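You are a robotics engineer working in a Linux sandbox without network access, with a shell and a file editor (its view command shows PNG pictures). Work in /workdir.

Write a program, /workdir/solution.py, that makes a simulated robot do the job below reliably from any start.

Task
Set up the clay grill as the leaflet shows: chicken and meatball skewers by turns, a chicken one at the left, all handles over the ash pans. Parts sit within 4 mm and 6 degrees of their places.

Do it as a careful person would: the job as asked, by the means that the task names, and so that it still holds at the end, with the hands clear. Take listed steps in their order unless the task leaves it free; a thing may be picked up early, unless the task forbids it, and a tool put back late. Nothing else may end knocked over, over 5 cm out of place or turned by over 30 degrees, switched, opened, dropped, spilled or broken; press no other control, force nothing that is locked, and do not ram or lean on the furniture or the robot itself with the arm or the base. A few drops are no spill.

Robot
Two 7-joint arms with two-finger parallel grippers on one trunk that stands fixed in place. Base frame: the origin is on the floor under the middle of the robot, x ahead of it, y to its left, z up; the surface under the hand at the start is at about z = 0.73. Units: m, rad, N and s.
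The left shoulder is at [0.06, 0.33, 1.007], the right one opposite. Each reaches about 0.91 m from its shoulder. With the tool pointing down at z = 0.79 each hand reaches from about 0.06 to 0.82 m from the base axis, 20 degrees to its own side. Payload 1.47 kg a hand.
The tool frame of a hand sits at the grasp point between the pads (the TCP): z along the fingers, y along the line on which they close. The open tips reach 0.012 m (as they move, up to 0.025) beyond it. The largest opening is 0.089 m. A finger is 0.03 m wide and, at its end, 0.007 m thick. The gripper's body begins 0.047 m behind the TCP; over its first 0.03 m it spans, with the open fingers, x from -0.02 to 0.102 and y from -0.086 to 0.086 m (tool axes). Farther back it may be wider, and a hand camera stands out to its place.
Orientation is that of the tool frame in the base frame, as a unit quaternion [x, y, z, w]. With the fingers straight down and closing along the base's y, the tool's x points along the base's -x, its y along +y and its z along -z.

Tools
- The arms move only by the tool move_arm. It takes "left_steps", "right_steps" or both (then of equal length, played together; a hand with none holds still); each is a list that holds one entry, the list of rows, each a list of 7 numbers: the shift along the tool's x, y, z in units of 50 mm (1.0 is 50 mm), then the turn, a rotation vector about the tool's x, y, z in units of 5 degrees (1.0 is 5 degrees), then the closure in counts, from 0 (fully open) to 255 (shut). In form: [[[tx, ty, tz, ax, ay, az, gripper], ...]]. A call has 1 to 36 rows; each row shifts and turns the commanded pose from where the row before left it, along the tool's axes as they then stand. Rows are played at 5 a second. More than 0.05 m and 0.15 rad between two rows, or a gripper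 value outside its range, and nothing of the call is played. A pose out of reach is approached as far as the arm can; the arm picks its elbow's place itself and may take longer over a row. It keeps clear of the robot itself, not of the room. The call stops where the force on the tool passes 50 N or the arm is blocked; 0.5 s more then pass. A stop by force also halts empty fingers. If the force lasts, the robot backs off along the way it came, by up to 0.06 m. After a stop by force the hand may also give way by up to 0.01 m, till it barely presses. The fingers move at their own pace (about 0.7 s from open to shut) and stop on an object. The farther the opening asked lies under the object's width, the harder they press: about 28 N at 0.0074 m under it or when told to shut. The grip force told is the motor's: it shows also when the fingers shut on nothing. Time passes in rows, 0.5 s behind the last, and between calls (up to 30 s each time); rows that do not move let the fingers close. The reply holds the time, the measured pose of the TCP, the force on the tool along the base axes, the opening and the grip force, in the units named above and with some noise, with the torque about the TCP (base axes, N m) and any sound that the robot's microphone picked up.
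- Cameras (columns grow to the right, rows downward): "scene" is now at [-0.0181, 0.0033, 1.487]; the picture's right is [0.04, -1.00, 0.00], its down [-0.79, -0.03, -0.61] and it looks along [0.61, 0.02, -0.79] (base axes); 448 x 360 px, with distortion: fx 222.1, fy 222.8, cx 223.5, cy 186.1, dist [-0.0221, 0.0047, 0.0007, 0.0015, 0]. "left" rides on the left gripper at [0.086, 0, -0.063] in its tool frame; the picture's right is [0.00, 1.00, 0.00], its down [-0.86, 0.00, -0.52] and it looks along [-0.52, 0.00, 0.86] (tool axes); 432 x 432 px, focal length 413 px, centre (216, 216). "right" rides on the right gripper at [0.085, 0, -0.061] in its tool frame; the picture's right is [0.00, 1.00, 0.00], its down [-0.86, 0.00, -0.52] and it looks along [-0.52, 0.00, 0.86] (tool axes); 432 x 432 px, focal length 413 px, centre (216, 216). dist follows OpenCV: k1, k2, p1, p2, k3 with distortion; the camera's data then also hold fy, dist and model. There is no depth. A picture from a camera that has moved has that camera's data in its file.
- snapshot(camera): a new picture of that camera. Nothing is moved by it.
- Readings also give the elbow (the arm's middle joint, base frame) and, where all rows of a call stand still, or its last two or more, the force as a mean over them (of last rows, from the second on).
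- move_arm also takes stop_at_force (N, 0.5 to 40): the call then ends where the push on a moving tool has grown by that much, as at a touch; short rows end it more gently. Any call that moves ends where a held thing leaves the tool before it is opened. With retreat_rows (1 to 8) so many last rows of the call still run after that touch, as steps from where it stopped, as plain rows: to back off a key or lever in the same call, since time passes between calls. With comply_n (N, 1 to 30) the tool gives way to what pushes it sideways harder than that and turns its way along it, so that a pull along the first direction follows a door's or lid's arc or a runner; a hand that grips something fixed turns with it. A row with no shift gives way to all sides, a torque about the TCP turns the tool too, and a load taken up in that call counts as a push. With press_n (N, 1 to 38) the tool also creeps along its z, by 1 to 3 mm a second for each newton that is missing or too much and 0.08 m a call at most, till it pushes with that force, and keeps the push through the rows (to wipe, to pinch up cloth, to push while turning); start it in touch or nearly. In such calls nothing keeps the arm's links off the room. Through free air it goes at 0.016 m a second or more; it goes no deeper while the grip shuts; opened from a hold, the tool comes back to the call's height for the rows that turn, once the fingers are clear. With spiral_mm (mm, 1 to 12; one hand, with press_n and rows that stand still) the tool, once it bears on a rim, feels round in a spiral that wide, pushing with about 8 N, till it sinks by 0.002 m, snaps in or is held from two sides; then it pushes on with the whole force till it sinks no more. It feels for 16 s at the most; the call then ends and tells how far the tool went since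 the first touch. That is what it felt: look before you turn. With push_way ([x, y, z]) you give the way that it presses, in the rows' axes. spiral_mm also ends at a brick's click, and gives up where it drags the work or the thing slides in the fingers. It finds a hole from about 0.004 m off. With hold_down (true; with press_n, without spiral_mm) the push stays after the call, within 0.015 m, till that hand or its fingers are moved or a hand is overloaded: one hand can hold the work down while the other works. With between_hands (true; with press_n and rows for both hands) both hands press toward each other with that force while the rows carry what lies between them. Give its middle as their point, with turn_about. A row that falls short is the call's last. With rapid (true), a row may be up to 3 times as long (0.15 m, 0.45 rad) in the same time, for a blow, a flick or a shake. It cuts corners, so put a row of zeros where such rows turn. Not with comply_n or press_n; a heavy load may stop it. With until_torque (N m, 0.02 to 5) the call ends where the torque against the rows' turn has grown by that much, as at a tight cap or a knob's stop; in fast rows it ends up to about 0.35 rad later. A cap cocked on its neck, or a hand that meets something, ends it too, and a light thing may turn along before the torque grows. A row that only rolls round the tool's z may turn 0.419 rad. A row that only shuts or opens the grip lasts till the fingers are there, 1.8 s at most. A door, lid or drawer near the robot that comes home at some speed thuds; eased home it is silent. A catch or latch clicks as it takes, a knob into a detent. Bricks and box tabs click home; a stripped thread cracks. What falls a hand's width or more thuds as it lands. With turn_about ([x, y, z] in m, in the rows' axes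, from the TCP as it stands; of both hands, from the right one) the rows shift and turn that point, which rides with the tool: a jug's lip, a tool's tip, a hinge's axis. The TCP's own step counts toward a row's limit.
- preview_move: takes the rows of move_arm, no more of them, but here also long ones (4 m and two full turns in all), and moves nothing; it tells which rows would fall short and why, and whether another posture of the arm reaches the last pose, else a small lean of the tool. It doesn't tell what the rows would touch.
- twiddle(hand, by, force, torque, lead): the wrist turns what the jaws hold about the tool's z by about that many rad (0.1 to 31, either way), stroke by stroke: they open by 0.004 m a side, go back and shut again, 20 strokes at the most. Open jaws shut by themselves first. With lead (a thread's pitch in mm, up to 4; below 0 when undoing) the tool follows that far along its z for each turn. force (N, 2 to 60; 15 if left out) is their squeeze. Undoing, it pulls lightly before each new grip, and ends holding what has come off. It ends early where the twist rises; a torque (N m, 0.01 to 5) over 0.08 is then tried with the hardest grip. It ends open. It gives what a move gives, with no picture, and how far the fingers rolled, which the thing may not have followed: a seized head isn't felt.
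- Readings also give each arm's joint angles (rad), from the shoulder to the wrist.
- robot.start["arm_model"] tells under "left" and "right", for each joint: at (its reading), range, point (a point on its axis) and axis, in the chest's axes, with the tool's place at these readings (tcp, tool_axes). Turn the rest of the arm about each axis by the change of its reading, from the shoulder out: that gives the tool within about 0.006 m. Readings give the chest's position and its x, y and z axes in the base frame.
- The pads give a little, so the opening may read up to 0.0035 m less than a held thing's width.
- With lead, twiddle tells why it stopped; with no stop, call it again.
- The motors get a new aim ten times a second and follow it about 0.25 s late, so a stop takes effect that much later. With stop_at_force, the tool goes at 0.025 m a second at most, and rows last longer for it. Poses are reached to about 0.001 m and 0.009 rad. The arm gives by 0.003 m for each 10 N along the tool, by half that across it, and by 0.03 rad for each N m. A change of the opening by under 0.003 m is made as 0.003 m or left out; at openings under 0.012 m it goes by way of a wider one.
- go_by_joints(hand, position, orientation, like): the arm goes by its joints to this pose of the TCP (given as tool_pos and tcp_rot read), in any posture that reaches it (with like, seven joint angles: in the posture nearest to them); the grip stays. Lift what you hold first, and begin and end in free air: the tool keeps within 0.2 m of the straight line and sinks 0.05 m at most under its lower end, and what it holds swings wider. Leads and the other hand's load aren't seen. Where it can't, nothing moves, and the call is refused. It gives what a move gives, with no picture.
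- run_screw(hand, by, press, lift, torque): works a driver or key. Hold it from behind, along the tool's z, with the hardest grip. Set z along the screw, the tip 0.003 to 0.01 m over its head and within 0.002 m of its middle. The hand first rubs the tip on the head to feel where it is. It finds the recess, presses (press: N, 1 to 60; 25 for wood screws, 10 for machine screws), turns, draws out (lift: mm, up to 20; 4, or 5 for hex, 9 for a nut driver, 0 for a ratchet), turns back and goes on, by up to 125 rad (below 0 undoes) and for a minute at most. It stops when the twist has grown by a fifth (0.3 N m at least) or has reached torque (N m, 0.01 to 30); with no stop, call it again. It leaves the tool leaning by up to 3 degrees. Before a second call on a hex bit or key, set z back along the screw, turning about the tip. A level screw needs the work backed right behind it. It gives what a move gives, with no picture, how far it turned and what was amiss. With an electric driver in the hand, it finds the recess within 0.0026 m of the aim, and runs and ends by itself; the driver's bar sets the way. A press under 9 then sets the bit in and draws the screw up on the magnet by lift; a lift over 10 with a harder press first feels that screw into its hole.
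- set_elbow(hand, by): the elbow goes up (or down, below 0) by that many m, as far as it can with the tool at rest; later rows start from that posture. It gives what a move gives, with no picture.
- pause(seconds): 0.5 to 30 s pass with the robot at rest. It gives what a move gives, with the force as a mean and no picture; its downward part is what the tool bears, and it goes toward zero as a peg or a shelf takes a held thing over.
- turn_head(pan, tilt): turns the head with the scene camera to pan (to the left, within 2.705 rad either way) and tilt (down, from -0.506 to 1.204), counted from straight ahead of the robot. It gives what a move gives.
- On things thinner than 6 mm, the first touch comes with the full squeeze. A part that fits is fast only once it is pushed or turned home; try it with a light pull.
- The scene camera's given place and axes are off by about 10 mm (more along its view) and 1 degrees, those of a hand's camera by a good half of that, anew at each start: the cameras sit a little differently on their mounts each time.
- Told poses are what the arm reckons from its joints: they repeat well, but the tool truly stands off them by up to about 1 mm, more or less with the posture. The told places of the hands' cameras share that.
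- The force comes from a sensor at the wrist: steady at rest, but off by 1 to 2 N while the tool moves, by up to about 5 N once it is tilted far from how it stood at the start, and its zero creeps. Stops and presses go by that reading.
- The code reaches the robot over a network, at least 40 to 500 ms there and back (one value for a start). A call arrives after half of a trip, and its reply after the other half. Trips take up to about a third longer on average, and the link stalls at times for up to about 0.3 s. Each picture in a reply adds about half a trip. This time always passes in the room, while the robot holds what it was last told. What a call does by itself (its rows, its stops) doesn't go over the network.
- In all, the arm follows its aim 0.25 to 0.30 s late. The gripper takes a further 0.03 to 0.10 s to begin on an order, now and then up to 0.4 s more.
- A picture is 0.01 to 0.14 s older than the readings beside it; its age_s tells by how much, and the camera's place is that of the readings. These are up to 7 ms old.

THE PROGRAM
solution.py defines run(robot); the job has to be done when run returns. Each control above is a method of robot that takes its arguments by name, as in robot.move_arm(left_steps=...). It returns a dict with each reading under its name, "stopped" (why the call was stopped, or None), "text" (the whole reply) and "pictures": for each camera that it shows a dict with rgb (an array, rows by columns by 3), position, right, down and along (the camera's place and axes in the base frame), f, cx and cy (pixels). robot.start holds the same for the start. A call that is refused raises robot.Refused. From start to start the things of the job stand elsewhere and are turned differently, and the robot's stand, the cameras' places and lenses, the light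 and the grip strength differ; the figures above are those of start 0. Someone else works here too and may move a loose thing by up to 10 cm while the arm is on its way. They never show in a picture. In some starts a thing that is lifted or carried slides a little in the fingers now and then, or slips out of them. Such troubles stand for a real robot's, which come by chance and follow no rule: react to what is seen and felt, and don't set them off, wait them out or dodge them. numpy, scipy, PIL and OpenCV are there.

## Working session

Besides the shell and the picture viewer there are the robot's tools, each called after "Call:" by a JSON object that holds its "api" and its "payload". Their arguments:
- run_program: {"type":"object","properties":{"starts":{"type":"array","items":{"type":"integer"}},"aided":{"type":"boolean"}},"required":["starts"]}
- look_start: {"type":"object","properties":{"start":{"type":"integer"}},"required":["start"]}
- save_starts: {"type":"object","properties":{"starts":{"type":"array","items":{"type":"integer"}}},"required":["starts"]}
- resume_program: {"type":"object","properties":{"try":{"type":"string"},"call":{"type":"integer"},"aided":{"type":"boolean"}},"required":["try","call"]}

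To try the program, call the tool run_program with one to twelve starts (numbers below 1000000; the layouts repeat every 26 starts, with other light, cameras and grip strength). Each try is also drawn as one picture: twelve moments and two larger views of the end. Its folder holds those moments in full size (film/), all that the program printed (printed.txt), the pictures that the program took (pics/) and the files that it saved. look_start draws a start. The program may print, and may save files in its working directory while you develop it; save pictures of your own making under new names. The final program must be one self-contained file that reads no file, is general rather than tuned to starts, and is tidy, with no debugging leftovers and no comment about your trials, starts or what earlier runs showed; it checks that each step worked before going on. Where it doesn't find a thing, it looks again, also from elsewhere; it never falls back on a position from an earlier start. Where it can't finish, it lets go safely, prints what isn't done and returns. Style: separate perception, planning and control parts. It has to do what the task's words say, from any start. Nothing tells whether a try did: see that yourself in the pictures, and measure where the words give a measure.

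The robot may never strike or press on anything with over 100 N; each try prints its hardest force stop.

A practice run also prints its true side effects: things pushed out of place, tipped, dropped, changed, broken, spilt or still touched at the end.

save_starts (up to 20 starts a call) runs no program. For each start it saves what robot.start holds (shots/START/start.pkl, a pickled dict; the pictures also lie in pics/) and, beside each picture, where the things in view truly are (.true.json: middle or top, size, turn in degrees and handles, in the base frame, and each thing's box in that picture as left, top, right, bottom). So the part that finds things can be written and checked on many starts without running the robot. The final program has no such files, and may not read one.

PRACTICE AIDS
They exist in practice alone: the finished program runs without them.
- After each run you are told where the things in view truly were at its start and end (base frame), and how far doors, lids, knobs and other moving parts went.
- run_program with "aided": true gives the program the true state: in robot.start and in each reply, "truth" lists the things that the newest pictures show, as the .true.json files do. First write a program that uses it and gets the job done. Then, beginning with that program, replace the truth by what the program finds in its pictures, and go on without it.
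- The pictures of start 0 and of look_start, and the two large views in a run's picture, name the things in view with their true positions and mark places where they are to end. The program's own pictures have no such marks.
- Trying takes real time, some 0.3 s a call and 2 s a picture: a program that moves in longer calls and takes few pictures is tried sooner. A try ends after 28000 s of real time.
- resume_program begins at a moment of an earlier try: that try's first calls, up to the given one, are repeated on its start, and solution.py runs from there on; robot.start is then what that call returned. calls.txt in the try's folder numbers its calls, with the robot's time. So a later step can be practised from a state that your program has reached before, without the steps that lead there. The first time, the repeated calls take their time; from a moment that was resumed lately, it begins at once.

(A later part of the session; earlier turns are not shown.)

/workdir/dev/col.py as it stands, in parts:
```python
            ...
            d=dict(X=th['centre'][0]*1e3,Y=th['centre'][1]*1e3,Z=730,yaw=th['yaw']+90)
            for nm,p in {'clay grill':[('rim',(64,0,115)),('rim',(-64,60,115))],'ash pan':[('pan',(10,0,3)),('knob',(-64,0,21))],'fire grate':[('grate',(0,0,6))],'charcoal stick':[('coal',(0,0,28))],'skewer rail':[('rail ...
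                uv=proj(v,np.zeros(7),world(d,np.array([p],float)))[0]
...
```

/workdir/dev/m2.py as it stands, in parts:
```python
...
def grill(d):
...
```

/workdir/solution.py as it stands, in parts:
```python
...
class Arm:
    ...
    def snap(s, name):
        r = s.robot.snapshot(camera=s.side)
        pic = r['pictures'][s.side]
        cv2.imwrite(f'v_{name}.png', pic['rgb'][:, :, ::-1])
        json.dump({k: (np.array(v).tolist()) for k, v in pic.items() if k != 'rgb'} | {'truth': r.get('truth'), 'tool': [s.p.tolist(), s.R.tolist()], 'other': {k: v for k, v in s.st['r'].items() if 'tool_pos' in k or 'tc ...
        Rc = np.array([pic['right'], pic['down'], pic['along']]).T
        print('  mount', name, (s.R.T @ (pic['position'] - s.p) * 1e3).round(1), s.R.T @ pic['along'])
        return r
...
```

```bash
mkdir -p /workdir/src && cd /workdir/src && cat > a_geometry.py <<'E'
"""Sets up a clay grill with two arms, in the order of its leaflet.

Parts of this file: geometry, shapes, perception, planning, control and the job itself.
Lengths are in mm, angles in degrees and poses are 4 x 4 matrices; only the class Arm and the
class Camera deal with the robot's own units.
"""
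from dataclasses import dataclass, field
from functools import cached_property, lru_cache
from itertools import combinations, product

import cv2
import numpy as np
from scipy.optimize import least_squares
from scipy.spatial import ConvexHull
from scipy.spatial.transform import Rotation

# ------------------------------------------------------------------------------------------------
# Geometry
# ------------------------------------------------------------------------------------------------

inv = np.linalg.inv
norm = np.linalg.norm
UP = np.array([0.0, 0.0, 1.0])


def pose_of(step):
    """The pose (or poses) that a shift and a rotation vector, six numbers in all, lead to."""
    step = np.asarray(step, float)
    pose = np.tile(np.eye(4), step.shape[:-1] + (1, 1))
    pose[..., :3, :3] = Rotation.from_rotvec(step[..., 3:], degrees=True).as_matrix()
    pose[..., :3, 3] = step[..., :3]
    return pose


def step_of(pose):
    """The reverse of pose_of."""
    return np.r_[pose[:3, 3], Rotation.from_matrix(pose[:3, :3]).as_rotvec(degrees=True)]


def shift(x=0.0, y=0.0, z=0.0):
    return pose_of([x, y, z, 0, 0, 0])


def turn(x=0.0, y=0.0, z=0.0):
    return pose_of([0, 0, 0, x, y, z])


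def carry(pose, points):
    return points @ pose[:3, :3].T + pose[:3, 3]


def yaw_of(pose):
    return np.degrees(np.arctan2(pose[1, 0], pose[0, 0]))


def between(start, end, share):
    """The pose at that share of the straight way from start to end."""
    return start @ pose_of(step_of(inv(start) @ end) * share)


def box(xs, ys, zs):
    """The corners of a box; a single number stands for the range from minus to plus that."""
    spans = [(-span, span) if np.isscalar(span) else span for span in (xs, ys, zs)]
    return np.array(list(product(*spans)), float)


def mirrored(*bodies):
    """The bodies and their mirror images across the plane y = 0."""
    return [body * [1, side, 1] for body in bodies for side in (1, -1)]


def hull_planes(corners):
    planes = ConvexHull(corners).equations
    return planes[np.unique(planes.round(4) + 0.0, axis=0, return_index=True)[1]]


def hull_edges(corners, spacing):
    """Points along the edges of a convex body, and the edges' directions there."""
    planes = hull_planes(corners)
    on_plane = np.abs(corners @ planes[:, :3].T + planes[:, 3]) < 1e-3
    points, directions = [], []
    for i, j in combinations(range(len(corners)), 2):
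        if (on_plane[i] & on_plane[j]).sum() >= 2:
            edge = corners[j] - corners[i]
            count = int(np.ceil(norm(edge) / spacing))
            points += [corners[i] + edge * (k + 0.5) / count for k in range(count)]
            directions += [edge / norm(edge)] * count
    return np.array(points), np.array(directions)


class Solid:
    """A union of convex bodies, each given by its corners."""

    def __init__(self, bodies, spacing=4.0):
        self.bodies, self.spacing = bodies, spacing
        planes = [hull_planes(body) for body in bodies]
        most = max(map(len, planes))
        self.planes = np.array([np.resize(p, (most, 4)) for p in planes])
        self.corners = np.vstack(bodies)
        self.low, self.high = self.corners.min(0), self.corners.max(0)

    @cached_property
    def edges(self):
        return [np.vstack(rows) for rows in zip(*(hull_edges(body, self.spacing) for body in self.bodies))]

    @cached_property
    def frame_points(self):
        return np.vstack([self.corners, self.edges[0]])

    def _heights(self, points):
        return self.planes[..., :3] @ points.T + self.planes[..., 3:]

    def distance(self, points):
        """How far each point is at least from the solid; below zero inside it."""
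        return self._heights(points).max(1).min(0)

    def gap_to(self, points, limit):
        """The least distance of the points from the solid, up to that limit."""
        near = ((points > self.low - limit) & (points < self.high + limit)).all(1)
        return min(limit, self.distance(points[near]).min()) if near.any() else limit

    def hides(self, points, eye, swell):
        """Which points the solid, swollen by that much, hides from the eye."""
        start = self._heights(points) - swell
        rate = self._heights(eye[None]) - swell - start
        crossing = -start / np.where(np.abs(rate) < 1e-9, 1e-9, rate)
        enters = np.where(rate < 0, crossing, 0).max(1).clip(0)
        leaves = np.where(rate >= 0, crossing, 1).min(1).clip(None, 1)
        return (enters < leaves).any(0)

    def creases(self):
        """The edge points and directions that are not buried in the union or flush with it."""
        points, directions = self.edges
        first = np.cross(directions, [0.31, 0.53, 0.79])
        first /= norm(first, axis=1, keepdims=True)
        second = np.cross(directions, first)
        angles = np.linspace(0, 2 * np.pi, 24, endpoint=False)
        filled = np.mean([self.distance(points + 0.2 * (np.cos(a) * first + np.sin(a) * second)) < 0
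                          for a in angles], axis=0)
        real = (np.abs(filled - 0.5) > 0.06) & (filled < 0.9)
        return points[real], directions[real]


E
cat > b_shapes.py <<'E'
# ------------------------------------------------------------------------------------------------
# Shapes. Each has its origin on the table as it lies, x away from the robot and z up.
# ------------------------------------------------------------------------------------------------

TABLE_Z = 730.0
HALF_TURN = (np.eye(4), turn(z=180))


class Shape:
    """What a kind of thing looks like.

    bodies have sharp edges, lumps have none. marks are (colour, weight, xs, ys): rectangles of
    its top view, at the given height, that do or do not show that colour. alike holds the turns
    that leave it as it was.
    """

    def __init__(self, name, bodies, marks, height, spacing, lumps=(), alike=(np.eye(4),)):
        self.name, self.marks, self.height, self.alike = name, marks, height, alike
        self.solid = Solid([*bodies, *lumps], spacing)
        self.points, self.directions = Solid(bodies, spacing).creases()
        self.middle = (self.solid.low + self.solid.high) / 2
        self.radius = norm(self.solid.high - self.middle)


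def patch(colour, xs, ys, margin=9):
    """Marks for a rectangle of one colour with something else all round it."""
    (x0, y0, _), (x1, y1, _) = box(xs, ys, 0)[[0, -1]]
    around = [((x0 - margin, x0 - 1), ys), ((x1 + 1, x1 + margin), ys),
              (xs, (y0 - margin, y0 - 1)), (xs, (y1 + 1, y1 + margin))]
    return [(colour, 1, xs, ys)] + [(colour, -0.25, *side) for side in around]


def grill_shape():
    bodies = [box(75, 150, (25, 36)), box((53, 75), 150, (36, 115)), box((-75, -53), 150, (56, 115)),
              box((-75, 53), 26, (36, 56)), box(53, 26, (56, 60)), box(53, 6, (60, 74)),
              box((-75.3, -75), 44.5, (75, 100))]
    bodies += mirrored(box((-75, 53), (108, 150), (36, 56)), box(53, (108, 150), (56, 60)),
                       box(53, (128, 150), (60, 105)), box(39.1, (128, 141), (105, 115)),
                       box(53, (141, 150), (105, 115)), box((-76, -75), (131.4, 151), (0, 102)))
    rim = [((-75, -53), 150), ((53, 75), 150), (53, (-150, -128)), (53, (128, 150))]
    marks = [("wood", 0.25, *side) for side in rim] + [("wood", -0.5, 50, 125)]
    marks += [("wood", -0.25, xs, 150) for xs in ((-90, -78), (78, 90))]
    return Shape("grill", bodies, marks, 115, 5.0, lumps=[box(75, 150, (0, 25))])


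def pan_shape():
    nose = np.vstack([box([118.5], 40, (0, 18.5)), box([126], 36.7, (2.5, 16))])
    bodies = [box((0, 118.5), 40, (0, 3.5)), box((0, 3), 37, (3.5, 18.5)), box((115.5, 118.5), 37, (3.5, 18.5)),
              *mirrored(box((0, 118.5), (37, 40), (3.5, 18.5))), nose,
              box((-3, 0), 45, (0, 24.5)), box((-25, -3), 8, (4.6, 20.8))]
    marks = patch("steel", (-3, 126), 40) + [("knob", 0.3, (-25, -5), 7), ("knob", -0.3, (128, 148), 7)]
    return Shape("ash pan", bodies, marks, 14, 3.0)


def grate_shape():
    bars = [(11.7, 28.5), (34.7, 45.7), (51.9, 59.5)]
    bodies = [box((-51.5, -40), 59.5, (0, 6)), box((40, 51.5), 59.5, (0, 6)), box(40, 5.5, (0, 6))]
    bodies += mirrored(*(box(40, ys, (0, 6)) for ys in bars), box(45, (17.5, 22.5), (6, 20)))
    return Shape("fire grate", bodies, patch("black", 51.5, 59.5), 6, 3.0, alike=HALF_TURN)


def coal_shape():
    ring = [(16.5 * np.cos(a), 14.3 + 16.5 * np.sin(a)) for a in np.radians(range(0, 360, 60))]
    prism = np.array([(x, y, z) for x in (-25.7, 25.7) for y, z in ring])
    return Shape("charcoal stick", [prism], patch("black", 26, 17), 18, 2.0, alike=HALF_TURN)


NOTCHES = (110, 66, 22, -22, -66, -110)


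def rail_shape():
    feet = [140, *(y + side * 3.55 for y in NOTCHES for side in (1, -1)), -140]
    tops = [135.3, *(y + side * 7.85 for y in NOTCHES for side in (1, -1)), -135.3]
    teeth = [np.vstack([box(6, feet[i:i + 2], [14]), box(6, tops[i:i + 2], [22])]) for i in range(0, 14, 2)]
    marks = [("steel", 1, 5, 138)] + [("steel", -0.5, xs, 138) for xs in ((-18, -10), (10, 18))]
    marks += [("steel", -0.15, 6, ys) for ys in ((-155, -143), (143, 155))]
    return Shape("skewer rail", [box(6, 140, (0, 14)), *teeth], marks, 18, 3.0, alike=HALF_TURN)


SKEWER_AXIS = 10.0


def skewer_shape(name, marks):
    heights = (SKEWER_AXIS - 2, SKEWER_AXIS + 2)
    bodies = [box((-98, -68), 5, heights), box((-68, 70), 2.1, heights)]
    return Shape(name, bodies, marks, 20, 1.5, lumps=[box(37, 12, (0, 20))])


def leaflet_shape():
    wedge = np.array([(x, y, z) for y in (-210, 210) for x, z in ((0, 0), (185, 0), (152, 250))], float)
    marks = [("steel", 1, (2, 30), 205), ("steel", -0.6, (-20, -4), 205)]
    marks += [("steel", -0.2, (2, 30), ys) for ys in ((-240, -220), (220, 240))]
    return Shape("leaflet", [wedge], marks, 10, 6.0)


def carton_shape():
    marks = [("card", 1, (3, 50), (-180, 0)), ("card", -0.5, (-25, -4), (-180, 0)), ("card", -0.5, (3, 50), (8, 30))]
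    return Shape("carton", [box((0, 120), (-220, 0), (0, 142))], marks, 0, 6.0)


GRILL, PAN, GRATE, COAL, RAIL = grill_shape(), pan_shape(), grate_shape(), coal_shape(), rail_shape()
LEAFLET, CARTON = leaflet_shape(), carton_shape()
BOARD = Shape("board", [box(82.5, 81, (0, 8))], patch("wood", 82, 81), 8, 5.0, alike=HALF_TURN)
MEATBALLS = skewer_shape("meatball skewer", patch("meat", 34, 10))
CHICKEN = skewer_shape("chicken skewer", [("leek", 0.5, (9, 19), 10), ("leek", 0.5, (-19, -9), 10),
                                          ("leek", -0.2, 4, 8), ("leek", -0.2, (25, 35), 8),
                                          ("leek", -0.2, (-35, -25), 8), ("wood", -0.3, 36, 9),
                                          ("leek", -0.3, 30, (15, 24)), ("leek", -0.3, 30, (-24, -15))])

FULL_OPENING = 88.8
LENS = np.array([86.0, 0.0, -62.5])
LENS_TILT = 31.15


def fingertip(opening):
    """How far the fingertips reach beyond the grasp point; the fingers swing on links."""
    return np.sqrt(55 ** 2 - (opening / 2 - 9) ** 2) - 29.9


def finger_bodies(opening):
    half, tip = opening / 2, fingertip(opening)
    knuckle = box(14, (half + 30, half + 49), (tip - 82, tip - 70))
    return mirrored(box(16, (half, half + 7), (tip - 42, tip)),
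                    np.vstack([box(9, (half, half + 7), [tip - 2]), box(9, (half, half + 14), (tip - 42, tip - 10))]),
                    np.vstack([box(14, (half, half + 17), (tip - 50, tip - 42)), knuckle]))


@lru_cache(maxsize=None)
def hand_solid(opening):
    """The hand with its camera and wrist, in the tool frame."""
    palm = np.vstack([box((-22, 30), 54, [-47]), box(38, 54, [-150])])
    stalk = np.vstack([box((76, 100), 6, [-98]), box((30, 44), 6, [-135])])
    return Solid([*finger_bodies(opening), palm, box((-57, -30), 30, (-119, -82)),
                  box((76, 112), 13, (-98, -64)), stalk, box(44, 44, (-290, -150))])


@dataclass(eq=False)
class Thing:
    """Something on the table; a part that is in its place has seated set."""
    shape: Shape
    pose: np.ndarray
    seated: bool = False

    @property
    def middle(self):
        return carry(self.pose, self.shape.middle)


E
cat > c_perception.py <<'E'
# ------------------------------------------------------------------------------------------------
# Perception
# ------------------------------------------------------------------------------------------------

EDGE_BINS = 8
FAINT_EDGE = 0.045


def soft(value, start, end):
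    """Rises from 0 at start to 1 at end."""
    return np.clip((value - start) / (end - start), 0, 1)


class Camera:
    """A hand camera. mount is its told place in the tool frame, error leads on to its true place."""

    def __init__(self, picture, tool):
        self.mount = inv(tool) @ self.told_pose(picture)
        self.error = np.eye(4)
        self.mask_margin = 25

    @staticmethod
    def told_pose(picture):
        pose = shift(*np.array(picture["position"]) * 1000)
        axes = np.array([picture["right"], picture["down"], picture["along"]]).T
        pose[:3, :3] = Rotation.from_matrix(axes).as_matrix()
        return pose


class View:
    """One picture of a hand camera, with where it was taken from."""

    def __init__(self, picture, camera, opening):
        self.camera, self.opening = camera, opening
        self.told = Camera.told_pose(picture)
        self.focal = picture["f"]
        self.centre = np.array([picture["cx"], picture["cy"]]) - 0.5
        self.image = cv2.GaussianBlur(np.asarray(picture["rgb"], np.float32), (0, 0), 0.7)
        self.size = np.array(self.image.shape[1::-1])
        self._masks = {}

    @property
    def eye(self):
        return self.told @ self.camera.error

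    @property
    def tool(self):
        return self.told @ inv(self.camera.mount)

    def project(self, points):
        eye = self.eye
        local = (points - eye[:3, 3]) @ eye[:3, :3]
        return local[..., :2] / np.maximum(local[..., 2:], 1.0) * self.focal + self.centre

    def shows(self, pixels):
        """Which of these pixels lie in the picture and not on the fingers."""
        margin = self.camera.mask_margin
        if margin not in self._masks:
            mask = np.zeros(self.image.shape[:2], np.uint8)
            for body in finger_bodies(self.opening):
                outline = cv2.convexHull(self.project(carry(self.tool, body)).round().astype(np.int32))
                cv2.fillConvexPoly(mask, outline, 1)
            mask = cv2.dilate(mask, np.ones((2 * margin + 1,) * 2, np.uint8))
            self._masks[margin] = np.pad(mask[4:-4, 4:-4] == 0, 4)
        column, row = np.moveaxis(np.clip(pixels + 0.5, 0, self.size - 1).astype(int), -1, 0)
        return self._masks[margin][row, column]

    @cached_property
    def colours(self):
        """For each colour name, how well each pixel has it. The table's green is the reference."""
        logs = np.log(self.image + 4)
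        red, blue, light = logs[..., 0] - logs[..., 1], logs[..., 2] - logs[..., 1], logs.mean(2)
        table = (red < -0.03) & (blue < -0.1) & (light > 3.8)
        if table.sum() < 500:
            table = red < np.percentile(red, 2)
        red, blue, light = (value - np.median(value[table]) for value in (red, blue, light))
        grey = soft(red, 0.03, 0.09) * soft(blue, 0.04, 0.12)
        tan = soft(red, 0.12, 0.19) * soft(blue, 0.16, 0.10)
        return {"black": soft(light, -0.25, -0.5) * np.maximum(grey, soft(light, -0.8, -1.1)),
                "steel": grey * soft(red, 0.26, 0.2) * soft(light, -0.45, -0.25),
                "knob": soft(red, 0.18, 0.3) * soft(light, -0.3, -0.6),
                "wood": tan * soft(red, 0.34, 0.29) * soft(light, 0.1, 0.3) * soft(blue, -0.2, -0.12),
                "card": tan * soft(blue, -0.05, -0.15),
                "meat": soft(red, 0.4, 0.52),
                "leek": soft(red, 0.18, 0.1) * soft(blue, -0.08, -0.17)}

    @cached_property
    def edge_distances(self):
        """For each direction, how far each pixel is from an edge that runs in it."""
        logs = np.log(cv2.GaussianBlur(self.image, (0, 0), 0.7) + 20)
        along_x, along_y = (cv2.Sobel(logs, cv2.CV_32F, *order) / 4 for order in ((1, 0), (0, 1)))
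        strongest = (along_x ** 2 + along_y ** 2).argmax(2)[..., None]
        along_x, along_y = (np.take_along_axis(g, strongest, 2)[..., 0] for g in (along_x, along_y))
        edges = cv2.Canny((along_x * 1000).astype(np.int16), (along_y * 1000).astype(np.int16),
                          700 * FAINT_EDGE, 1400 * FAINT_EDGE, L2gradient=True) > 0
        direction = np.arctan2(along_y, along_x)
        maps = []
        for angle in np.arange(EDGE_BINS) * np.pi / EDGE_BINS:
            wanted = edges & (np.abs(np.cos(direction - angle)) > 0.93)
            maps.append(cv2.distanceTransform(np.uint8(~wanted), cv2.DIST_L2, 3).clip(0, 255).astype(np.uint8))
        return np.array(maps)

    def outline(self, shape, pose, others):
        """The shape's edge points that this view should show, and their normals in the picture."""
        points = carry(pose, shape.points)
        pixels = self.project(points)
        along = self.project(points + shape.directions @ pose[:3, :3].T) - pixels
        length = norm(along, axis=1)
        scale = self.focal / norm(points - self.eye[:3, 3], axis=1)
        seen = np.flatnonzero(self.shows(pixels) & (length > 0.3 * scale))
        for solid, place, swell in [(shape.solid, pose, -0.15)] + [(t.shape.solid, t.pose, 0.0) for t in others]:
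            back = inv(place)
            seen = seen[~solid.hides(carry(back, points[seen]), carry(back, self.eye[:3, 3]), swell)]
        return shape.points[seen], along[seen, ::-1] * [1, -1] / length[seen, None]

    def nearest_edges(self, pixels, normals, reach):
        """How far along its normal the best edge is from each pixel, and how strong it is."""
        offsets = np.arange(-np.ceil(reach) - 2, np.ceil(reach) + 2.1, 0.5)
        line = pixels[:, None] + offsets[:, None] * normals[:, None]
        tangents = normals[:, None, ::-1] * [1, -1]
        profile = np.mean([cv2.remap(self.image, (line + side * tangents).astype(np.float32), None, cv2.INTER_LINEAR,
                                     borderMode=cv2.BORDER_REPLICATE) for side in (-2, -1, 0, 1, 2)], axis=0)
        slope = np.sqrt(((profile[:, 4:] - profile[:, :-4]) ** 2).mean(2)) / (profile.mean((1, 2))[:, None] + 20)
        before, here, after = slope[:, :-2], slope[:, 1:-1], slope[:, 2:]
        offsets = offsets[3:-3]
        merit = np.where((here >= before) & (here > after), np.sqrt(here) * np.exp(-0.5 * (offsets / reach) ** 2), 0)
        rows, best = np.arange(len(pixels)), merit.argmax(1)
        before, here, after = before[rows, best], here[rows, best], after[rows, best]
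        fine = 0.25 * (before - after) / np.minimum(before - 2 * here + after, -1e-9)
        return offsets[best] + fine.clip(-0.5, 0.5), np.where(merit[rows, best] > 0, here, 0)


@dataclass
class Fit:
    """A pose found in pictures; match is the share of its edge points that lie on an edge."""
    pose: np.ndarray
    match: float
    points: int


def search_pose(shape, frame, guess, spread, views, others):
    """A rough search round the guess, by steps in the given frame; returns the best step."""
    targets = []
    for view in views:
        points, normals = view.outline(shape, guess, others)
        keep = np.unique(np.linspace(0, len(points) - 1, min(len(points), 150)).astype(int))
        bins = np.round(np.arctan2(normals[keep, 1], normals[keep, 0]) / np.pi * EDGE_BINS).astype(int) % EDGE_BINS
        targets.append((view, carry(inv(frame) @ guess, points[keep]), bins))
    random = np.random.default_rng(0)
    best = np.zeros((1, 6))
    for scatter, cap, keep in ((1.0, 8, 30), (0.35, 6, 15), (0.15, 4, 6), (0.06, 3, 1)):
        steps = np.vstack([best, np.resize(best, (700, 6)) + random.normal(size=(700, 6)) * spread * scatter])
        moves = frame @ pose_of(steps)
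        cost, count = np.zeros(len(steps)), 1
        for view, points, bins in targets:
            pixels = view.project(points @ moves[:, :3, :3].transpose(0, 2, 1) + moves[:, None, :3, 3])
            column, row = np.moveaxis(np.clip(pixels + 0.5, 0, view.size - 1).astype(int), -1, 0)
            distances = np.minimum(view.edge_distances[bins, row, column], cap) / cap
            cost += np.where(view.shows(pixels), distances, 0.7).sum(1)
            count += len(points)
        cost = cost / count + 0.004 * ((steps / np.maximum(spread, 1e-6)) ** 2).sum(1)
        best = steps[cost.argsort()[:keep]]
    return best[0]


def locate(shape, guess, views, spread, others=(), frame=None):
    """Fits the shape's edges to the views.

    spread tells how far off the guess may be: three shifts and three turns in the given frame,
    by default the guess's own axes at the shape's middle. others may hide parts of it.
    """
    frame = guess @ shift(*shape.middle) if frame is None else frame
    spread, local = np.array(spread, float), inv(frame) @ guess
    step = search_pose(shape, frame, guess, spread, views, others)
    free = np.flatnonzero(spread)
    nudges = np.eye(6)[free] * 0.01
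    match = count = 0
    for reach in (4, 3, 2, 1.5, 1.5):
        poses = frame @ pose_of(np.vstack([step, step + nudges])) @ local
        slopes, misses, strengths = [], [], []
        for view in views:
            points, normals = view.outline(shape, poses[0], others)
            if len(points):
                pixels = np.array([view.project(carry(pose, points)) for pose in poses])
                miss, strength = view.nearest_edges(pixels[0], normals, reach)
                slopes.append(((pixels[1:] - pixels[0]) * normals).sum(2).T / 0.01)
                misses.append(miss)
                strengths.append(strength)
        if not slopes:
            return Fit(guess, 0.0, 0)
        slopes, misses, strengths = map(np.concatenate, (slopes, misses, strengths))
        trust = soft(strengths, 0.4 * FAINT_EDGE, 4 * FAINT_EDGE) / 2
        change, prior = np.zeros(len(free)), spread[free] ** -2.0
        for _ in range(5):
            weights = trust / (1 + ((misses - slopes @ change) / (reach / 3)) ** 2)
            change = np.linalg.solve(slopes.T * weights @ slopes + np.diag(prior),
                                     slopes.T * weights @ misses - prior * step[free])
        step[free] += change
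        hits = (np.abs(misses - slopes @ change) < 1.2) & (strengths > FAINT_EDGE)
        match, count = hits.mean(), len(hits)
    return Fit(frame @ pose_of(step) @ local, match, count)


def calibrate(camera, views, grill):
    """Finds the camera's true place on the hand from views of the grill; returns the grill's fit."""
    rim = shift(z=100)
    for spread in ((6, 6, 4, 0.6, 0.6, 1.0), (1, 1, 1, 0.3, 0.3, 0.3)):
        fits = [(view, locate(GRILL, grill, [view], spread)) for view in views]
        sightings = [(view.told, inv(view.eye) @ fit.pose @ rim) for view, fit in fits if fit.match > 0.35]
        if len(sightings) < 3:
            return None

        def misfit(unknown):
            error, back = pose_of(unknown[:6]), inv(shift(*unknown[6:9]) @ turn(z=unknown[9]) @ rim)
            gaps = [step_of(back @ told @ error @ seen) / [0.4, 0.4, 0.5, 0.2, 0.2, 0.1] for told, seen in sightings]
            return np.r_[np.ravel(gaps), unknown[:6] / [5, 5, 5, 0.6, 0.6, 0.6], (unknown[8] - TABLE_Z) / TABLE_DOUBT]

        start = np.r_[step_of(camera.error), grill[:3, 3], yaw_of(grill)]
        unknown = least_squares(misfit, start, loss="soft_l1", f_scale=2.0).x
        camera.error, grill = pose_of(unknown[:6]), shift(*unknown[6:9]) @ turn(z=unknown[9])
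        camera.mask_margin = 7
    return locate(GRILL, grill, views, (0.5, 0.5, 0.5, 0, 0, 0.2))


TABLE_DOUBT = 1.0


class TopView:
    """The views' colours as seen straight from above, on a level plane."""
    CELL = 3.0
    LOW, HIGH = np.array([240.0, -720.0]), np.array([1080.0, 780.0])

    def __init__(self, views, height, others=()):
        xs, ys = (np.arange(low, high, self.CELL) for low, high in zip(self.LOW, self.HIGH))
        points = np.dstack([*np.meshgrid(xs, ys), np.full((len(ys), len(xs)), height)])
        nearest = np.full(points.shape[:2], np.inf)
        self.colours = {}
        for view in views:
            pixels = view.project(points)
            slant = np.where(view.shows(pixels), norm(points[..., :2] - view.eye[:2, 3], axis=2), np.inf)
            for thing in others:
                outline = cv2.convexHull(view.project(carry(thing.pose, thing.shape.solid.corners)).astype(np.int32))
                cover = cv2.fillConvexPoly(np.zeros(view.image.shape[:2], np.uint8), outline, 1)
                slant[cv2.remap(cover, pixels.astype(np.float32), None, cv2.INTER_NEAREST) > 0] = np.inf
            better = slant < nearest
            nearest[better] = slant[better]
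            for name, image in view.colours.items():
                seen = cv2.remap(image.astype(np.float32), pixels.astype(np.float32), None, cv2.INTER_LINEAR)
                self.colours[name] = np.where(better, seen, self.colours.get(name, np.float32(0)))

    def candidates(self, shape, count):
        """The places (x, y, yaw, score) where the shape's marks fit best."""
        reach = max(norm(box(xs, ys, 0), axis=1).max() for _, _, xs, ys in shape.marks)
        half = int(reach / self.CELL) + 2
        stencils = {}
        for colour, weight, xs, ys in shape.marks:
            (x0, y0, _), (x1, y1, _) = box(xs, ys, 0)[[0, -1]] / self.CELL
            cells = np.arange(-half, half + 1)
            cover = np.outer(*(soft(cells, a - 0.5, a + 0.5) * soft(cells, b + 0.5, b - 0.5) for a, b in ((y0, y1), (x0, x1))))
            stencils[colour] = stencils.get(colour, 0) + weight * cover / cover.sum()
        yaws = np.linspace(-90, 360 / len(shape.alike) - 90, int(np.clip(reach, 36, 144)) // len(shape.alike), endpoint=False)
        best = best_yaw = None
        for yaw in yaws:
            spin = cv2.getRotationMatrix2D((half, half), -yaw, 1)
            score = sum(cv2.filter2D(self.colours[colour], -1, cv2.warpAffine(stencil, spin, stencil.shape),
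                                     borderType=cv2.BORDER_CONSTANT) for colour, stencil in stencils.items())
            best_yaw = np.full(score.shape, yaw) if best is None else np.where(score > best, yaw, best_yaw)
            best = score if best is None else np.maximum(score, best)
        found = []
        for _ in range(count):
            row, column = np.unravel_index(best.argmax(), best.shape)
            found.append((*(self.LOW + self.CELL * np.array([column, row])), best_yaw[row, column], best[row, column]))
            cv2.circle(best, (int(column), int(row)), 8, -1, -1)
        return found


E
cat > ../dev/build.py <<'E'
import sys,glob
src=''.join(open(f).read() for f in sorted(glob.glob('/workdir/src/[a-z]_*.py'))).rstrip()+'\n'
open('/workdir/dev/sol.py','w').write(src)
if len(sys.argv)>1:
    extra=''.join('\n\n'+open('/workdir/dev/'+a).read() for a in sys.argv[1:] if a!='final')
    open('/workdir/solution.py','w').write(src+extra)
E
cat > ../dev/ds.py <<'E'
import json,cv2,pickle,time,numpy as np
import sol
from sol import *
np.set_printoptions(precision=2,suppress=True,linewidth=200)
def pic(base):
    j=json.load(open(base+'.json')); j['rgb']=cv2.imread(base+'.png')[:,:,::-1].copy(); return j
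def toolpose(r,side):
    T=shift(*np.array(r[side+'_tool_pos'])*1000); T[:3,:3]=Rotation.from_quat(r[side+'_tcp_rot']).as_matrix(); return T
def load(s):
    st=pickle.load(open(f'/workdir/shots/{s}/start.pkl','rb'))
    cams={a:Camera(st['pictures'][a],toolpose(st,a)) for a in('left','right')}
    V={};truth={}
    for a in cams:
        for n in 's0 s1 s2 s3 c0 c1 c2 c3'.split():
            p=pic(f'/workdir/runs/006_start{s}/v_{a}_{n}'); V[a,n]=View(p,cams[a],88.8)
            for t in p['truth']: truth[tuple(t['centre'])]=t
    return cams,V,list(truth.values())
def draw(view,items,scale=2,others=()):
    m=cv2.resize((255*(view.image[:,:,::-1]/255.).clip(0,1)**0.75).astype(np.uint8),None,fx=scale,fy=scale,interpolation=cv2.INTER_CUBIC)
    for shape,pose in items:
        pts,n=view.outline(shape,pose,others)
        if not len(pts): continue
        px=view.project(carry(pose,pts)); miss,st=view.nearest_edges(px,n,1.5)
        for q,e,s in zip(px,miss,st):
            cv2.circle(m,tuple(np.round(((q+.5)*scale-.5)*16).astype(int)),int(9*scale),(0,255,0) if abs(e)<1.2 and s>FAINT_EDGE else (0,0,255),-1,cv2.LINE_AA,4)
    return m
E
cd /workdir/dev && python3 build.py && cat > t1.py <<'E'
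from ds import *
for sh in (GRILL,PAN,GRATE,COAL,RAIL,CHICKEN,BOARD): print(sh.name,len(sh.points))
for s in (0,1,3,5,6,8,10):
    cams,V,truth=load(s); t0=time.time()
    S=[v for (a,n),v in V.items() if n[0]=='s']
    tv=TopView(S,845); c=tv.candidates(GRILL,3); t1=time.time()
    g=[t for t in truth if t['name']=='clay grill'][0]
    print(s,'truth',g['centre'],g['yaw']+90,np.array(c).ravel())
    x,y,yaw,_=c[0]; yaw=(yaw+90)%180-90
    f=locate(GRILL,shift(x,y,730)@turn(z=yaw),S,(8,12,0,0,0,2)); t2=time.time()
    print('  ',step_of(f.pose),f.match,f.points)
    for a in cams:
        sol.TABLE_DOUBT=20
        r=calibrate(cams[a],[V[a,f'c{i}'] for i in range(4)],f.pose)
        print('  ',a,step_of(r.pose),round(r.match,2),step_of(cams[a].error))
    print('  t',t1-t0,t2-t1,time.time()-t2)
E
OMP_NUM_THREADS=1 python3 t1.py
```

```text
grill 1586
ash pan 773
fire grate 1348
charcoal stick 264
skewer rail 600
chicken skewer 500
board 272
0 truth [0.624, 0.066, 0.787] -2.0 [627.    66.    -2.5    0.67 615.   -57.   172.5    0.31 705.   138.   267.5    0.31]
   [625.46  68.25 730.     0.     0.    -2.55] 0.6181698485845951 1519
   left [624.41  65.53 729.58   0.     0.    -2.26] 0.94 [ 2.69  1.27  1.61 -0.01  0.04 -0.22]
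   right [625.69  65.67 729.57   0.     0.    -2.07] 0.93 [ -0.03  -0.69 -16.38  -0.16  -0.08   0.1 ]
  t 0.8982465267181396 0.4272308349609375 1.3653817176818848
1 truth [0.609, 0.04, 0.787] -4.0 [606.    39.   177.5    0.62 603.   -24.    -2.5    0.42 603.   -69.     0.     0.38]
   [607.75  39.18 730.     0.     0.    -3.77] 0.4898097826086957 1472
   left [608.76  40.82 728.49   0.     0.    -3.49] 0.94 [  1.85  -2.55 -14.71   0.3    0.2    0.13]
   right [608.27  39.11 729.44   0.     0.    -3.56] 0.93 [ 1.07 -1.8   3.34 -0.25 -0.34  0.21]
  t 0.7729010581970215 0.36318230628967285 1.244492530822754
3 truth [0.622, 0.061, 0.787] 2.0 [621.    69.     2.5    0.67 624.    15.     2.5    0.33 624.   -15.   182.5    0.32]
   [621.49  70.06 730.     0.     0.     1.92] 0.5529100529100529 1512
   left [622.48  63.42 728.73   0.     0.     1.92] 0.93 [ 1.67 -0.75 -6.54  0.21  0.52 -0.39]
   right [621.01  63.56 729.84   0.     0.     2.06] 0.9 [ 5.82  0.77  3.58  0.15  0.05 -0.24]
  t 0.7922823429107666 0.3739182949066162 1.2411510944366455
5 truth [0.6, 0.062, 0.787] 1.0 [597.    63.    -2.5    0.62 594.    -6.    -2.5    0.41 597.   114.     0.     0.37]
   [599.61  60.68 730.     0.     0.     0.53] 0.49358151476251605 1558
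   left [599.09  61.96 729.9    0.     0.     0.87] 0.93 [-2.05  1.63 -2.58  0.1  -0.   -0.2 ]
   right [599.77  63.33 729.88   0.     0.     1.23] 0.92 [  0.09  -4.21 -13.8    0.41   0.14   0.18]
  t 0.7708802223205566 0.3574371337890625 1.195465326309204
6 truth [0.65, 0.05, 0.787] 0.0 [651.    54.   177.5    0.64 651.     6.    -2.5    0.34 729.   132.   -90.     0.33]
   [653.96  57.66 730.     0.     0.    -0.37] 0.5974981604120677 1359
   left [649.61  50.48 729.84   0.     0.    -0.05] 0.94 [ 6.25  1.68 -1.37 -0.53  0.11 -0.09]
   right [651.24  50.26 728.41   0.     0.    -0.01] 0.9 [-3.88 -1.51 -8.94 -0.07  0.46 -0.  ]
  t 0.7744300365447998 0.3766462802886963 1.2901465892791748
8 truth [0.604, 0.059, 0.787] 5.0 [603.    63.     2.5    0.54 591.   210.   185.     0.4  672.   144.   -85.     0.3 ]
   [601.89  55.63 730.     0.     0.     3.53] 0.43741588156123823 1486
   left [602.51  60.48 729.87   0.     0.     5.08] 0.91 [ 3.87  7.58 -1.69  0.93  0.11  0.14]
   right [602.62  59.5  729.9    0.     0.     5.12] 0.91 [-4.53 -2.66 -3.92  0.41  0.28 -0.18]
  t 0.8325009346008301 0.384380578994751 1.2845690250396729
10 truth [0.63, 0.051, 0.787] 0.0 [624.    54.   182.5    0.58 612.   207.   187.5    0.36 624.   -69.    -5.     0.35]
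   [625.33  57.09 730.     0.     0.     1.59] 0.37942779291553136 1468
   left [628.99  51.22 729.57   0.     0.    -0.29] 0.93 [ 1.73 -6.87 -1.82  0.13  0.75 -0.13]
   right [628.98  49.88 729.42   0.     0.    -0.13] 0.94 [  3.02   2.26 -11.01   0.26  -0.17  -0.05]
  t 0.8297772407531738 0.38487839698791504 1.3523340225219727
```

```bash
cd /workdir/dev && cat > t2.py <<'E'
from ds import *
for s in (3,8,6):
    cams,V,truth=load(s)
    g=[t for t in truth if t['name']=='clay grill'][0]
    G=shift(*np.array(g['centre'][:2])*1000,730)@turn(z=g['yaw']+90); print(step_of(G))
    for a in cams:
        r=calibrate(cams[a],[V[a,f'c{i}'] for i in range(4)],G)
        print(a,step_of(r.pose),step_of(cams[a].error))
        for n in 'c0 c1 c2 c3 s2 s3'.split():
            f=locate(GRILL,r.pose,[V[a,n]],(2,2,2,.4,.4,.4))
            p=pic(f'/workdir/runs/006_start{s}/v_{a}_{n}')
            print('   ',n,step_of(inv(r.pose@shift(z=100))@f.pose@shift(z=100)),round(f.match,2),p['age_s'],p['f'],V[a,n].tool[:3,3]-np.array(p['tool'][0])*1e3)
E
OMP_NUM_THREADS=1 python3 t2.py
```

```text
[622.  61. 730.   0.   0.   2.]
left [622.32  63.47 729.23   0.     0.     1.92] [ 1.68 -0.41 -7.08  0.22  0.51 -0.39]
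    c0 [-0.16 -0.08  0.06  0.06  0.22 -0.04] 0.92 0.03 412.9 [ 0.59  2.17 -0.  ]
    c1 [ 0.08 -0.15  0.12  0.17  0.03  0.03] 0.95 0.046 412.9 [-1.06  1.08 -0.82]
    c2 [ 0.06 -0.02 -0.08  0.15 -0.07  0.04] 0.92 0.049 412.9 [ 0.77  1.32 -0.04]
    c3 [-0.05 -0.19  0.29  0.05  0.12 -0.01] 0.95 0.032 412.9 [1.21 0.48 0.49]
    s2 [ 0.22 -0.35  0.4   0.24  0.03 -0.06] 0.91 0.025 412.9 [0.41 0.9  0.59]
    s3 [ 0.05  0.06  0.24  0.17 -0.04 -0.05] 0.87 0.041 412.9 [0.32 1.78 0.21]
right [620.99  63.56 729.9    0.     0.     2.06] [ 5.82  0.81  3.51  0.16  0.05 -0.24]
    c0 [ 0.02  0.32  0.22 -0.05  0.16  0.01] 0.91 0.018 412.9 [-1.81  1.74 -1.36]
    c1 [-0.02 -0.26 -0.24 -0.03 -0.02 -0.01] 0.93 0.018 412.9 [-1.93  0.07 -0.49]
    c2 [ 0.11 -0.44 -0.18 -0.06 -0.14 -0.06] 0.88 0.031 412.9 [-1.16  1.31 -0.39]
    c3 [-0.15 -0.15  0.27  0.01  0.03  0.02] 0.95 0.024 412.9 [0.1  1.9  0.65]
    s2 [-1.28 -0.53 -0.92 -0.19  0.05  0.03] 0.96 0.037 412.9 [-2.84  5.2  -1.41]
    s3 [-0.48  0.7   0.15 -0.09 -0.07  0.03] 0.92 0.036 412.9 [-1.63  2.01 -0.66]
[604.  59. 730.   0.   0.   5.]
left [602.48  60.49 729.95   0.     0.     5.08] [ 3.87  7.63 -1.77  0.93  0.11  0.14]
    c0 [ 0.01 -0.11 -0.08  0.04 -0.08  0.02] 0.95 0.024 412.9 [-1.59  1.56 -1.53]
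    c1 [-0.06  0.17  0.16  0.15  0.18  0.03] 0.95 0.043 412.9 [-1.54  0.84 -0.16]
    c2 [-0.26 -0.14 -0.59 -0.04  0.88  0.04] 0.93 0.026 412.9 [-1.39  1.42 -0.09]
    c3 [ 0.12 -0.05  0.14  0.01  0.21 -0.05] 0.92 0.035 412.9 [0.75 1.33 0.42]
    s2 [-0.23 -0.11  0.93  0.13  0.2  -0.05] 0.92 0.02 412.9 [-1.15  2.01  0.03]
    s3 [0.22 0.36 0.41 0.13 0.06 0.05] 0.84 0.036 412.9 [-1.16  1.65 -0.07]
right [602.62  59.5  729.91   0.     0.     5.12] [-4.54 -2.66 -3.93  0.41  0.28 -0.18]
    c0 [ 0.11  0.17 -0.03  0.04  0.21  0.01] 0.87 0.027 412.9 [-2.53  0.05 -0.84]
    c1 [0.11 0.01 0.36 0.04 0.12 0.01] 0.92 0.047 412.9 [-1.66 -1.2   0.41]
    c2 [-0.22  0.03  0.13 -0.05 -0.   -0.01] 0.91 0.052 412.9 [-2.97 -0.09 -0.07]
    c3 [ 0.03 -0.07 -0.14 -0.08  0.11 -0.02] 0.96 0.027 412.9 [-1.79  1.06 -0.11]
    s2 [-0.38  0.1  -0.23 -0.08  0.07 -0.02] 0.95 0.044 412.9 [-2.57  0.12 -0.14]
    s3 [-0.14 -0.15  0.07 -0.1   0.07  0.06] 0.91 0.031 412.9 [-2.79 -0.27 -0.48]
[650.  50. 730.   0.   0.   0.]
left [649.6   50.48 729.87   0.     0.    -0.05] [ 6.25  1.7  -1.4  -0.53  0.11 -0.09]
    c0 [-0.   -0.02  0.13  0.02  0.15 -0.05] 0.97 0.099 412.9 [ 0.44 -1.38 -0.01]
    c1 [ 0.05 -0.12  0.01  0.12  0.08 -0.  ] 0.95 0.106 412.9 [ 1.18 -0.65 -0.05]
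    c2 [ 0.01 -0.    0.08  0.09 -0.09  0.08] 0.95 0.119 412.9 [ 0.63 -1.28  0.09]
    c3 [-0.03 -0.1   0.15 -0.01  0.15 -0.  ] 0.94 0.111 412.9 [-0.39 -1.17 -0.05]
    s2 [-0.26  0.17 -0.9   0.07 -0.05  0.06] 0.93 0.11 412.9 [ 0.32 -1.12 -0.16]
    s3 [ 0.25  0.21 -0.09  0.22 -0.13  0.  ] 0.85 0.109 412.9 [ 0.52 -1.48  0.05]
right [651.04  50.17 729.06   0.     0.    -0.02] [-3.88 -1.08 -9.64 -0.06  0.47 -0.  ]
    c0 [-0.11 -0.32 -0.82  0.09  0.16  0.05] 0.9 0.127 412.9 [ 1.25 -0.52 -0.7 ]
    c1 [-0.01  0.33  0.37  0.04  0.06 -0.  ] 0.93 0.121 412.9 [0.89 0.99 0.19]
    c2 [-0.09 -0.07 -0.01 -0.1  -0.13  0.  ] 0.92 0.123 412.9 [ 1.75 -0.18 -0.39]
    c3 [ 0.22 -0.08  0.33 -0.02  0.04 -0.05] 0.93 0.13 412.9 [ 1.3  -1.33 -0.2 ]
    s2 [ 0.38 -0.13  0.23 -0.13 -0.05  0.06] 0.95 0.109 412.9 [2.09 0.09 0.71]
    s3 [-0.48  0.21  0.03 -0.07  0.02  0.01] 0.9 0.117 412.9 [1.82 0.09 0.26]
```

```bash
cd /workdir/dev && ls ../runs/006_start3/pics | head -5; cat > t3.py <<'E'
from ds import *
import glob
for s in (3,8,6,0):
    st=pickle.load(open(f'/workdir/shots/{s}/start.pkl','rb'))
    print(s,st['chest position'],st['chest axes'])
    for a in ('left','right'):
        print(a,'start',step_of(inv(toolpose(st,a))@Camera.told_pose(st['pictures'][a])), np.array(st['arm_model'][a]['tcp'])@np.array(st['chest axes'])*1e3+np.array(st['chest position'])*1e3-np.array(st[a+'_tool_pos'])*1e3)
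        for n in 's0 s3 c0 c1 c2 c3'.split():
            p=pic(f'/workdir/runs/006_start{s}/v_{a}_{n}')
            print('    ',n,step_of(inv(toolpose(p['other'],a))@Camera.told_pose(p)))
for f in sorted(glob.glob('/workdir/runs/004_start0/v_*.json'))[:14]:
    p=json.load(open(f)); T=shift(*np.array(p['tool'][0])*1e3); T[:3,:3]=p['tool'][1]
    print(f[-16:],step_of(inv(T)@Camera.told_pose(p)),T[:3,3])
E
python3 t3.py
```

```text
000_left.json
000_left.png
000_right.json
000_right.png
000_scene.json
3 [-0.0001, -0.0001, 1.007] [[1.0, 0.0004, 0.0], [-0.0004, 1.0, 0.0], [0.0, 0.0, 1.0]]
left start [ 85.8    0.8  -62.9  -24.45 -24.35  87.52] [0.02 0.07 0.1 ]
     s0 [ 86.59  -0.87 -62.65 -24.27 -24.42  87.55]
     s3 [ 86.16  -0.63 -62.95 -24.28 -24.5   87.56]
     c0 [ 86.18  -1.23 -62.6  -24.3  -24.4   87.48]
     c1 [ 86.68  -0.81 -62.54 -24.44 -24.28  87.37]
     c2 [ 86.44  -0.47 -62.97 -24.3  -24.34  87.46]
     c3 [ 85.68  -0.63 -63.02 -24.46 -24.45  87.37]
right start [ 87.05   0.85 -62.85 -24.45 -24.26  87.55] [-0.21  0.06 -0.1 ]
     s0 [ 85.32  -0.52 -63.24 -24.26 -24.51  87.49]
     s3 [ 85.43  -1.   -62.96 -24.46 -24.42  87.56]
     c0 [ 84.81  -0.58 -62.92 -24.23 -24.51  87.44]
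     c1 [ 86.66  -0.91 -62.89 -24.26 -24.34  87.54]
     c2 [ 85.85  -0.14 -62.48 -24.38 -24.37  87.65]
     c3 [ 85.24   0.4  -63.04 -24.44 -24.41  87.49]
8 [0.0001, -0.0, 1.007] [[1.0, 0.0004, 0.0], [-0.0004, 1.0, 0.0], [0.0, 0.0, 1.0]]
left start [ 86.5    0.95 -62.8  -24.3  -24.4   87.62] [ 0.16  0.05 -0.1 ]
     s0 [ 85.75  -0.77 -63.4  -24.46 -24.31  87.64]
     s3 [ 85.6   -0.84 -63.16 -24.42 -24.45  87.54]
     c0 [ 84.46  -0.92 -62.42 -24.6  -24.34  87.62]
     c1 [ 87.2   -0.56 -62.9  -24.4  -24.51  87.7 ]
     c2 [ 85.22  -0.71 -62.94 -24.49 -24.36  87.56]
     c3 [ 85.46  -0.16 -63.08 -24.41 -24.4   87.65]
right start [ 87.27   0.1  -62.97 -24.27 -24.37  87.63] [ 0.2  -0.02 -0.  ]
     s0 [ 84.97   0.11 -63.27 -24.49 -24.43  87.67]
     s3 [ 84.79   0.34 -63.83 -24.4  -24.44  87.63]
     c0 [ 84.95  -0.22 -63.71 -24.5  -24.37  87.56]
     c1 [ 86.07  -1.41 -63.71 -24.44 -24.39  87.56]
     c2 [ 84.51  -0.01 -63.19 -24.53 -24.36  87.68]
     c3 [ 86.14   1.53 -62.8  -24.5  -24.44  87.61]
6 [0.0, -0.0, 1.0069] [[1.0, 0.0004, 0.0], [-0.0004, 1.0, 0.0], [0.0, 0.0, 1.0]]
left start [ 86.23  -0.8  -62.63 -24.49 -24.5   87.46] [-0.24 -0.21 -0.3 ]
     s0 [ 86.17   0.34 -63.57 -24.14 -24.3   87.47]
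     s3 [ 86.41   0.73 -62.79 -24.25 -24.35  87.47]
     c0 [ 86.12   0.56 -62.93 -24.2  -24.17  87.54]
     c1 [ 85.67   0.41 -62.4  -24.47 -24.35  87.58]
     c2 [ 86.55   0.31 -62.89 -24.26 -24.28  87.35]
     c3 [ 87.18  -0.08 -62.69 -24.41 -24.43  87.57]
right start [ 85.17   0.1  -62.77 -24.45 -24.44  87.49] [ 0.17 -0.03 -0.2 ]
     s0 [ 86.49   0.26 -62.09 -24.24 -24.38  87.46]
     s3 [ 86.84   0.07 -62.08 -24.41 -24.45  87.49]
     c0 [ 85.53   0.6  -61.65 -24.27 -24.39  87.4 ]
     c1 [ 86.21   0.77 -62.76 -24.45 -24.31  87.55]
     c2 [ 86.72   0.24 -62.24 -24.4  -24.34  87.46]
     c3 [ 86.69  -0.69 -62.55 -24.35 -24.48  87.54]
0 [-0.0002, -0.0002, 1.007] [[1.0, 0.0004, 0.0], [-0.0004, 1.0, 0.0], [0.0, 0.0, 1.0]]
left start [ 86.    -0.63 -62.8  -24.46 -24.35  87.7 ] [-0.25 -0.05 -0.1 ]
     s0 [ 86.21   0.63 -63.14 -24.22 -24.44  87.61]
     s3 [ 86.23   0.67 -62.8  -24.35 -24.51  87.73]
     c0 [ 86.     0.5  -63.01 -24.38 -24.39  87.68]
     c1 [ 85.8   -0.08 -62.7  -24.32 -24.31  87.66]
     c2 [ 86.73   0.15 -62.93 -24.28 -24.53  87.47]
     c3 [ 86.63  -0.34 -62.96 -24.49 -24.33  87.6 ]
right start [ 83.9    0.   -60.4  -24.46 -24.36  87.59] [-0.29 -0.12 -0.2 ]
     s0 [ 84.82   0.23 -60.25 -24.22 -24.5   87.63]
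     s3 [ 85.14   0.05 -60.04 -24.24 -24.46  87.67]
     c0 [ 85.11   0.1  -59.92 -24.38 -24.4   87.68]
     c1 [ 84.6    1.23 -60.76 -24.3  -24.41  87.68]
     c2 [ 85.6    0.01 -60.65 -24.43 -24.37  87.56]
     c3 [ 84.77  -0.78 -60.17 -24.52 -24.46  87.51]Traceback (most recent call last):
  File "/workdir/dev/t3.py", line 12, in <module>
    p=json.load(open(f)); T=shift(*np.array(p['tool'][0])*1e3); T[:3,:3]=p['tool'][1]
                                            ~^^^^^^^^
KeyError: 'tool'
```

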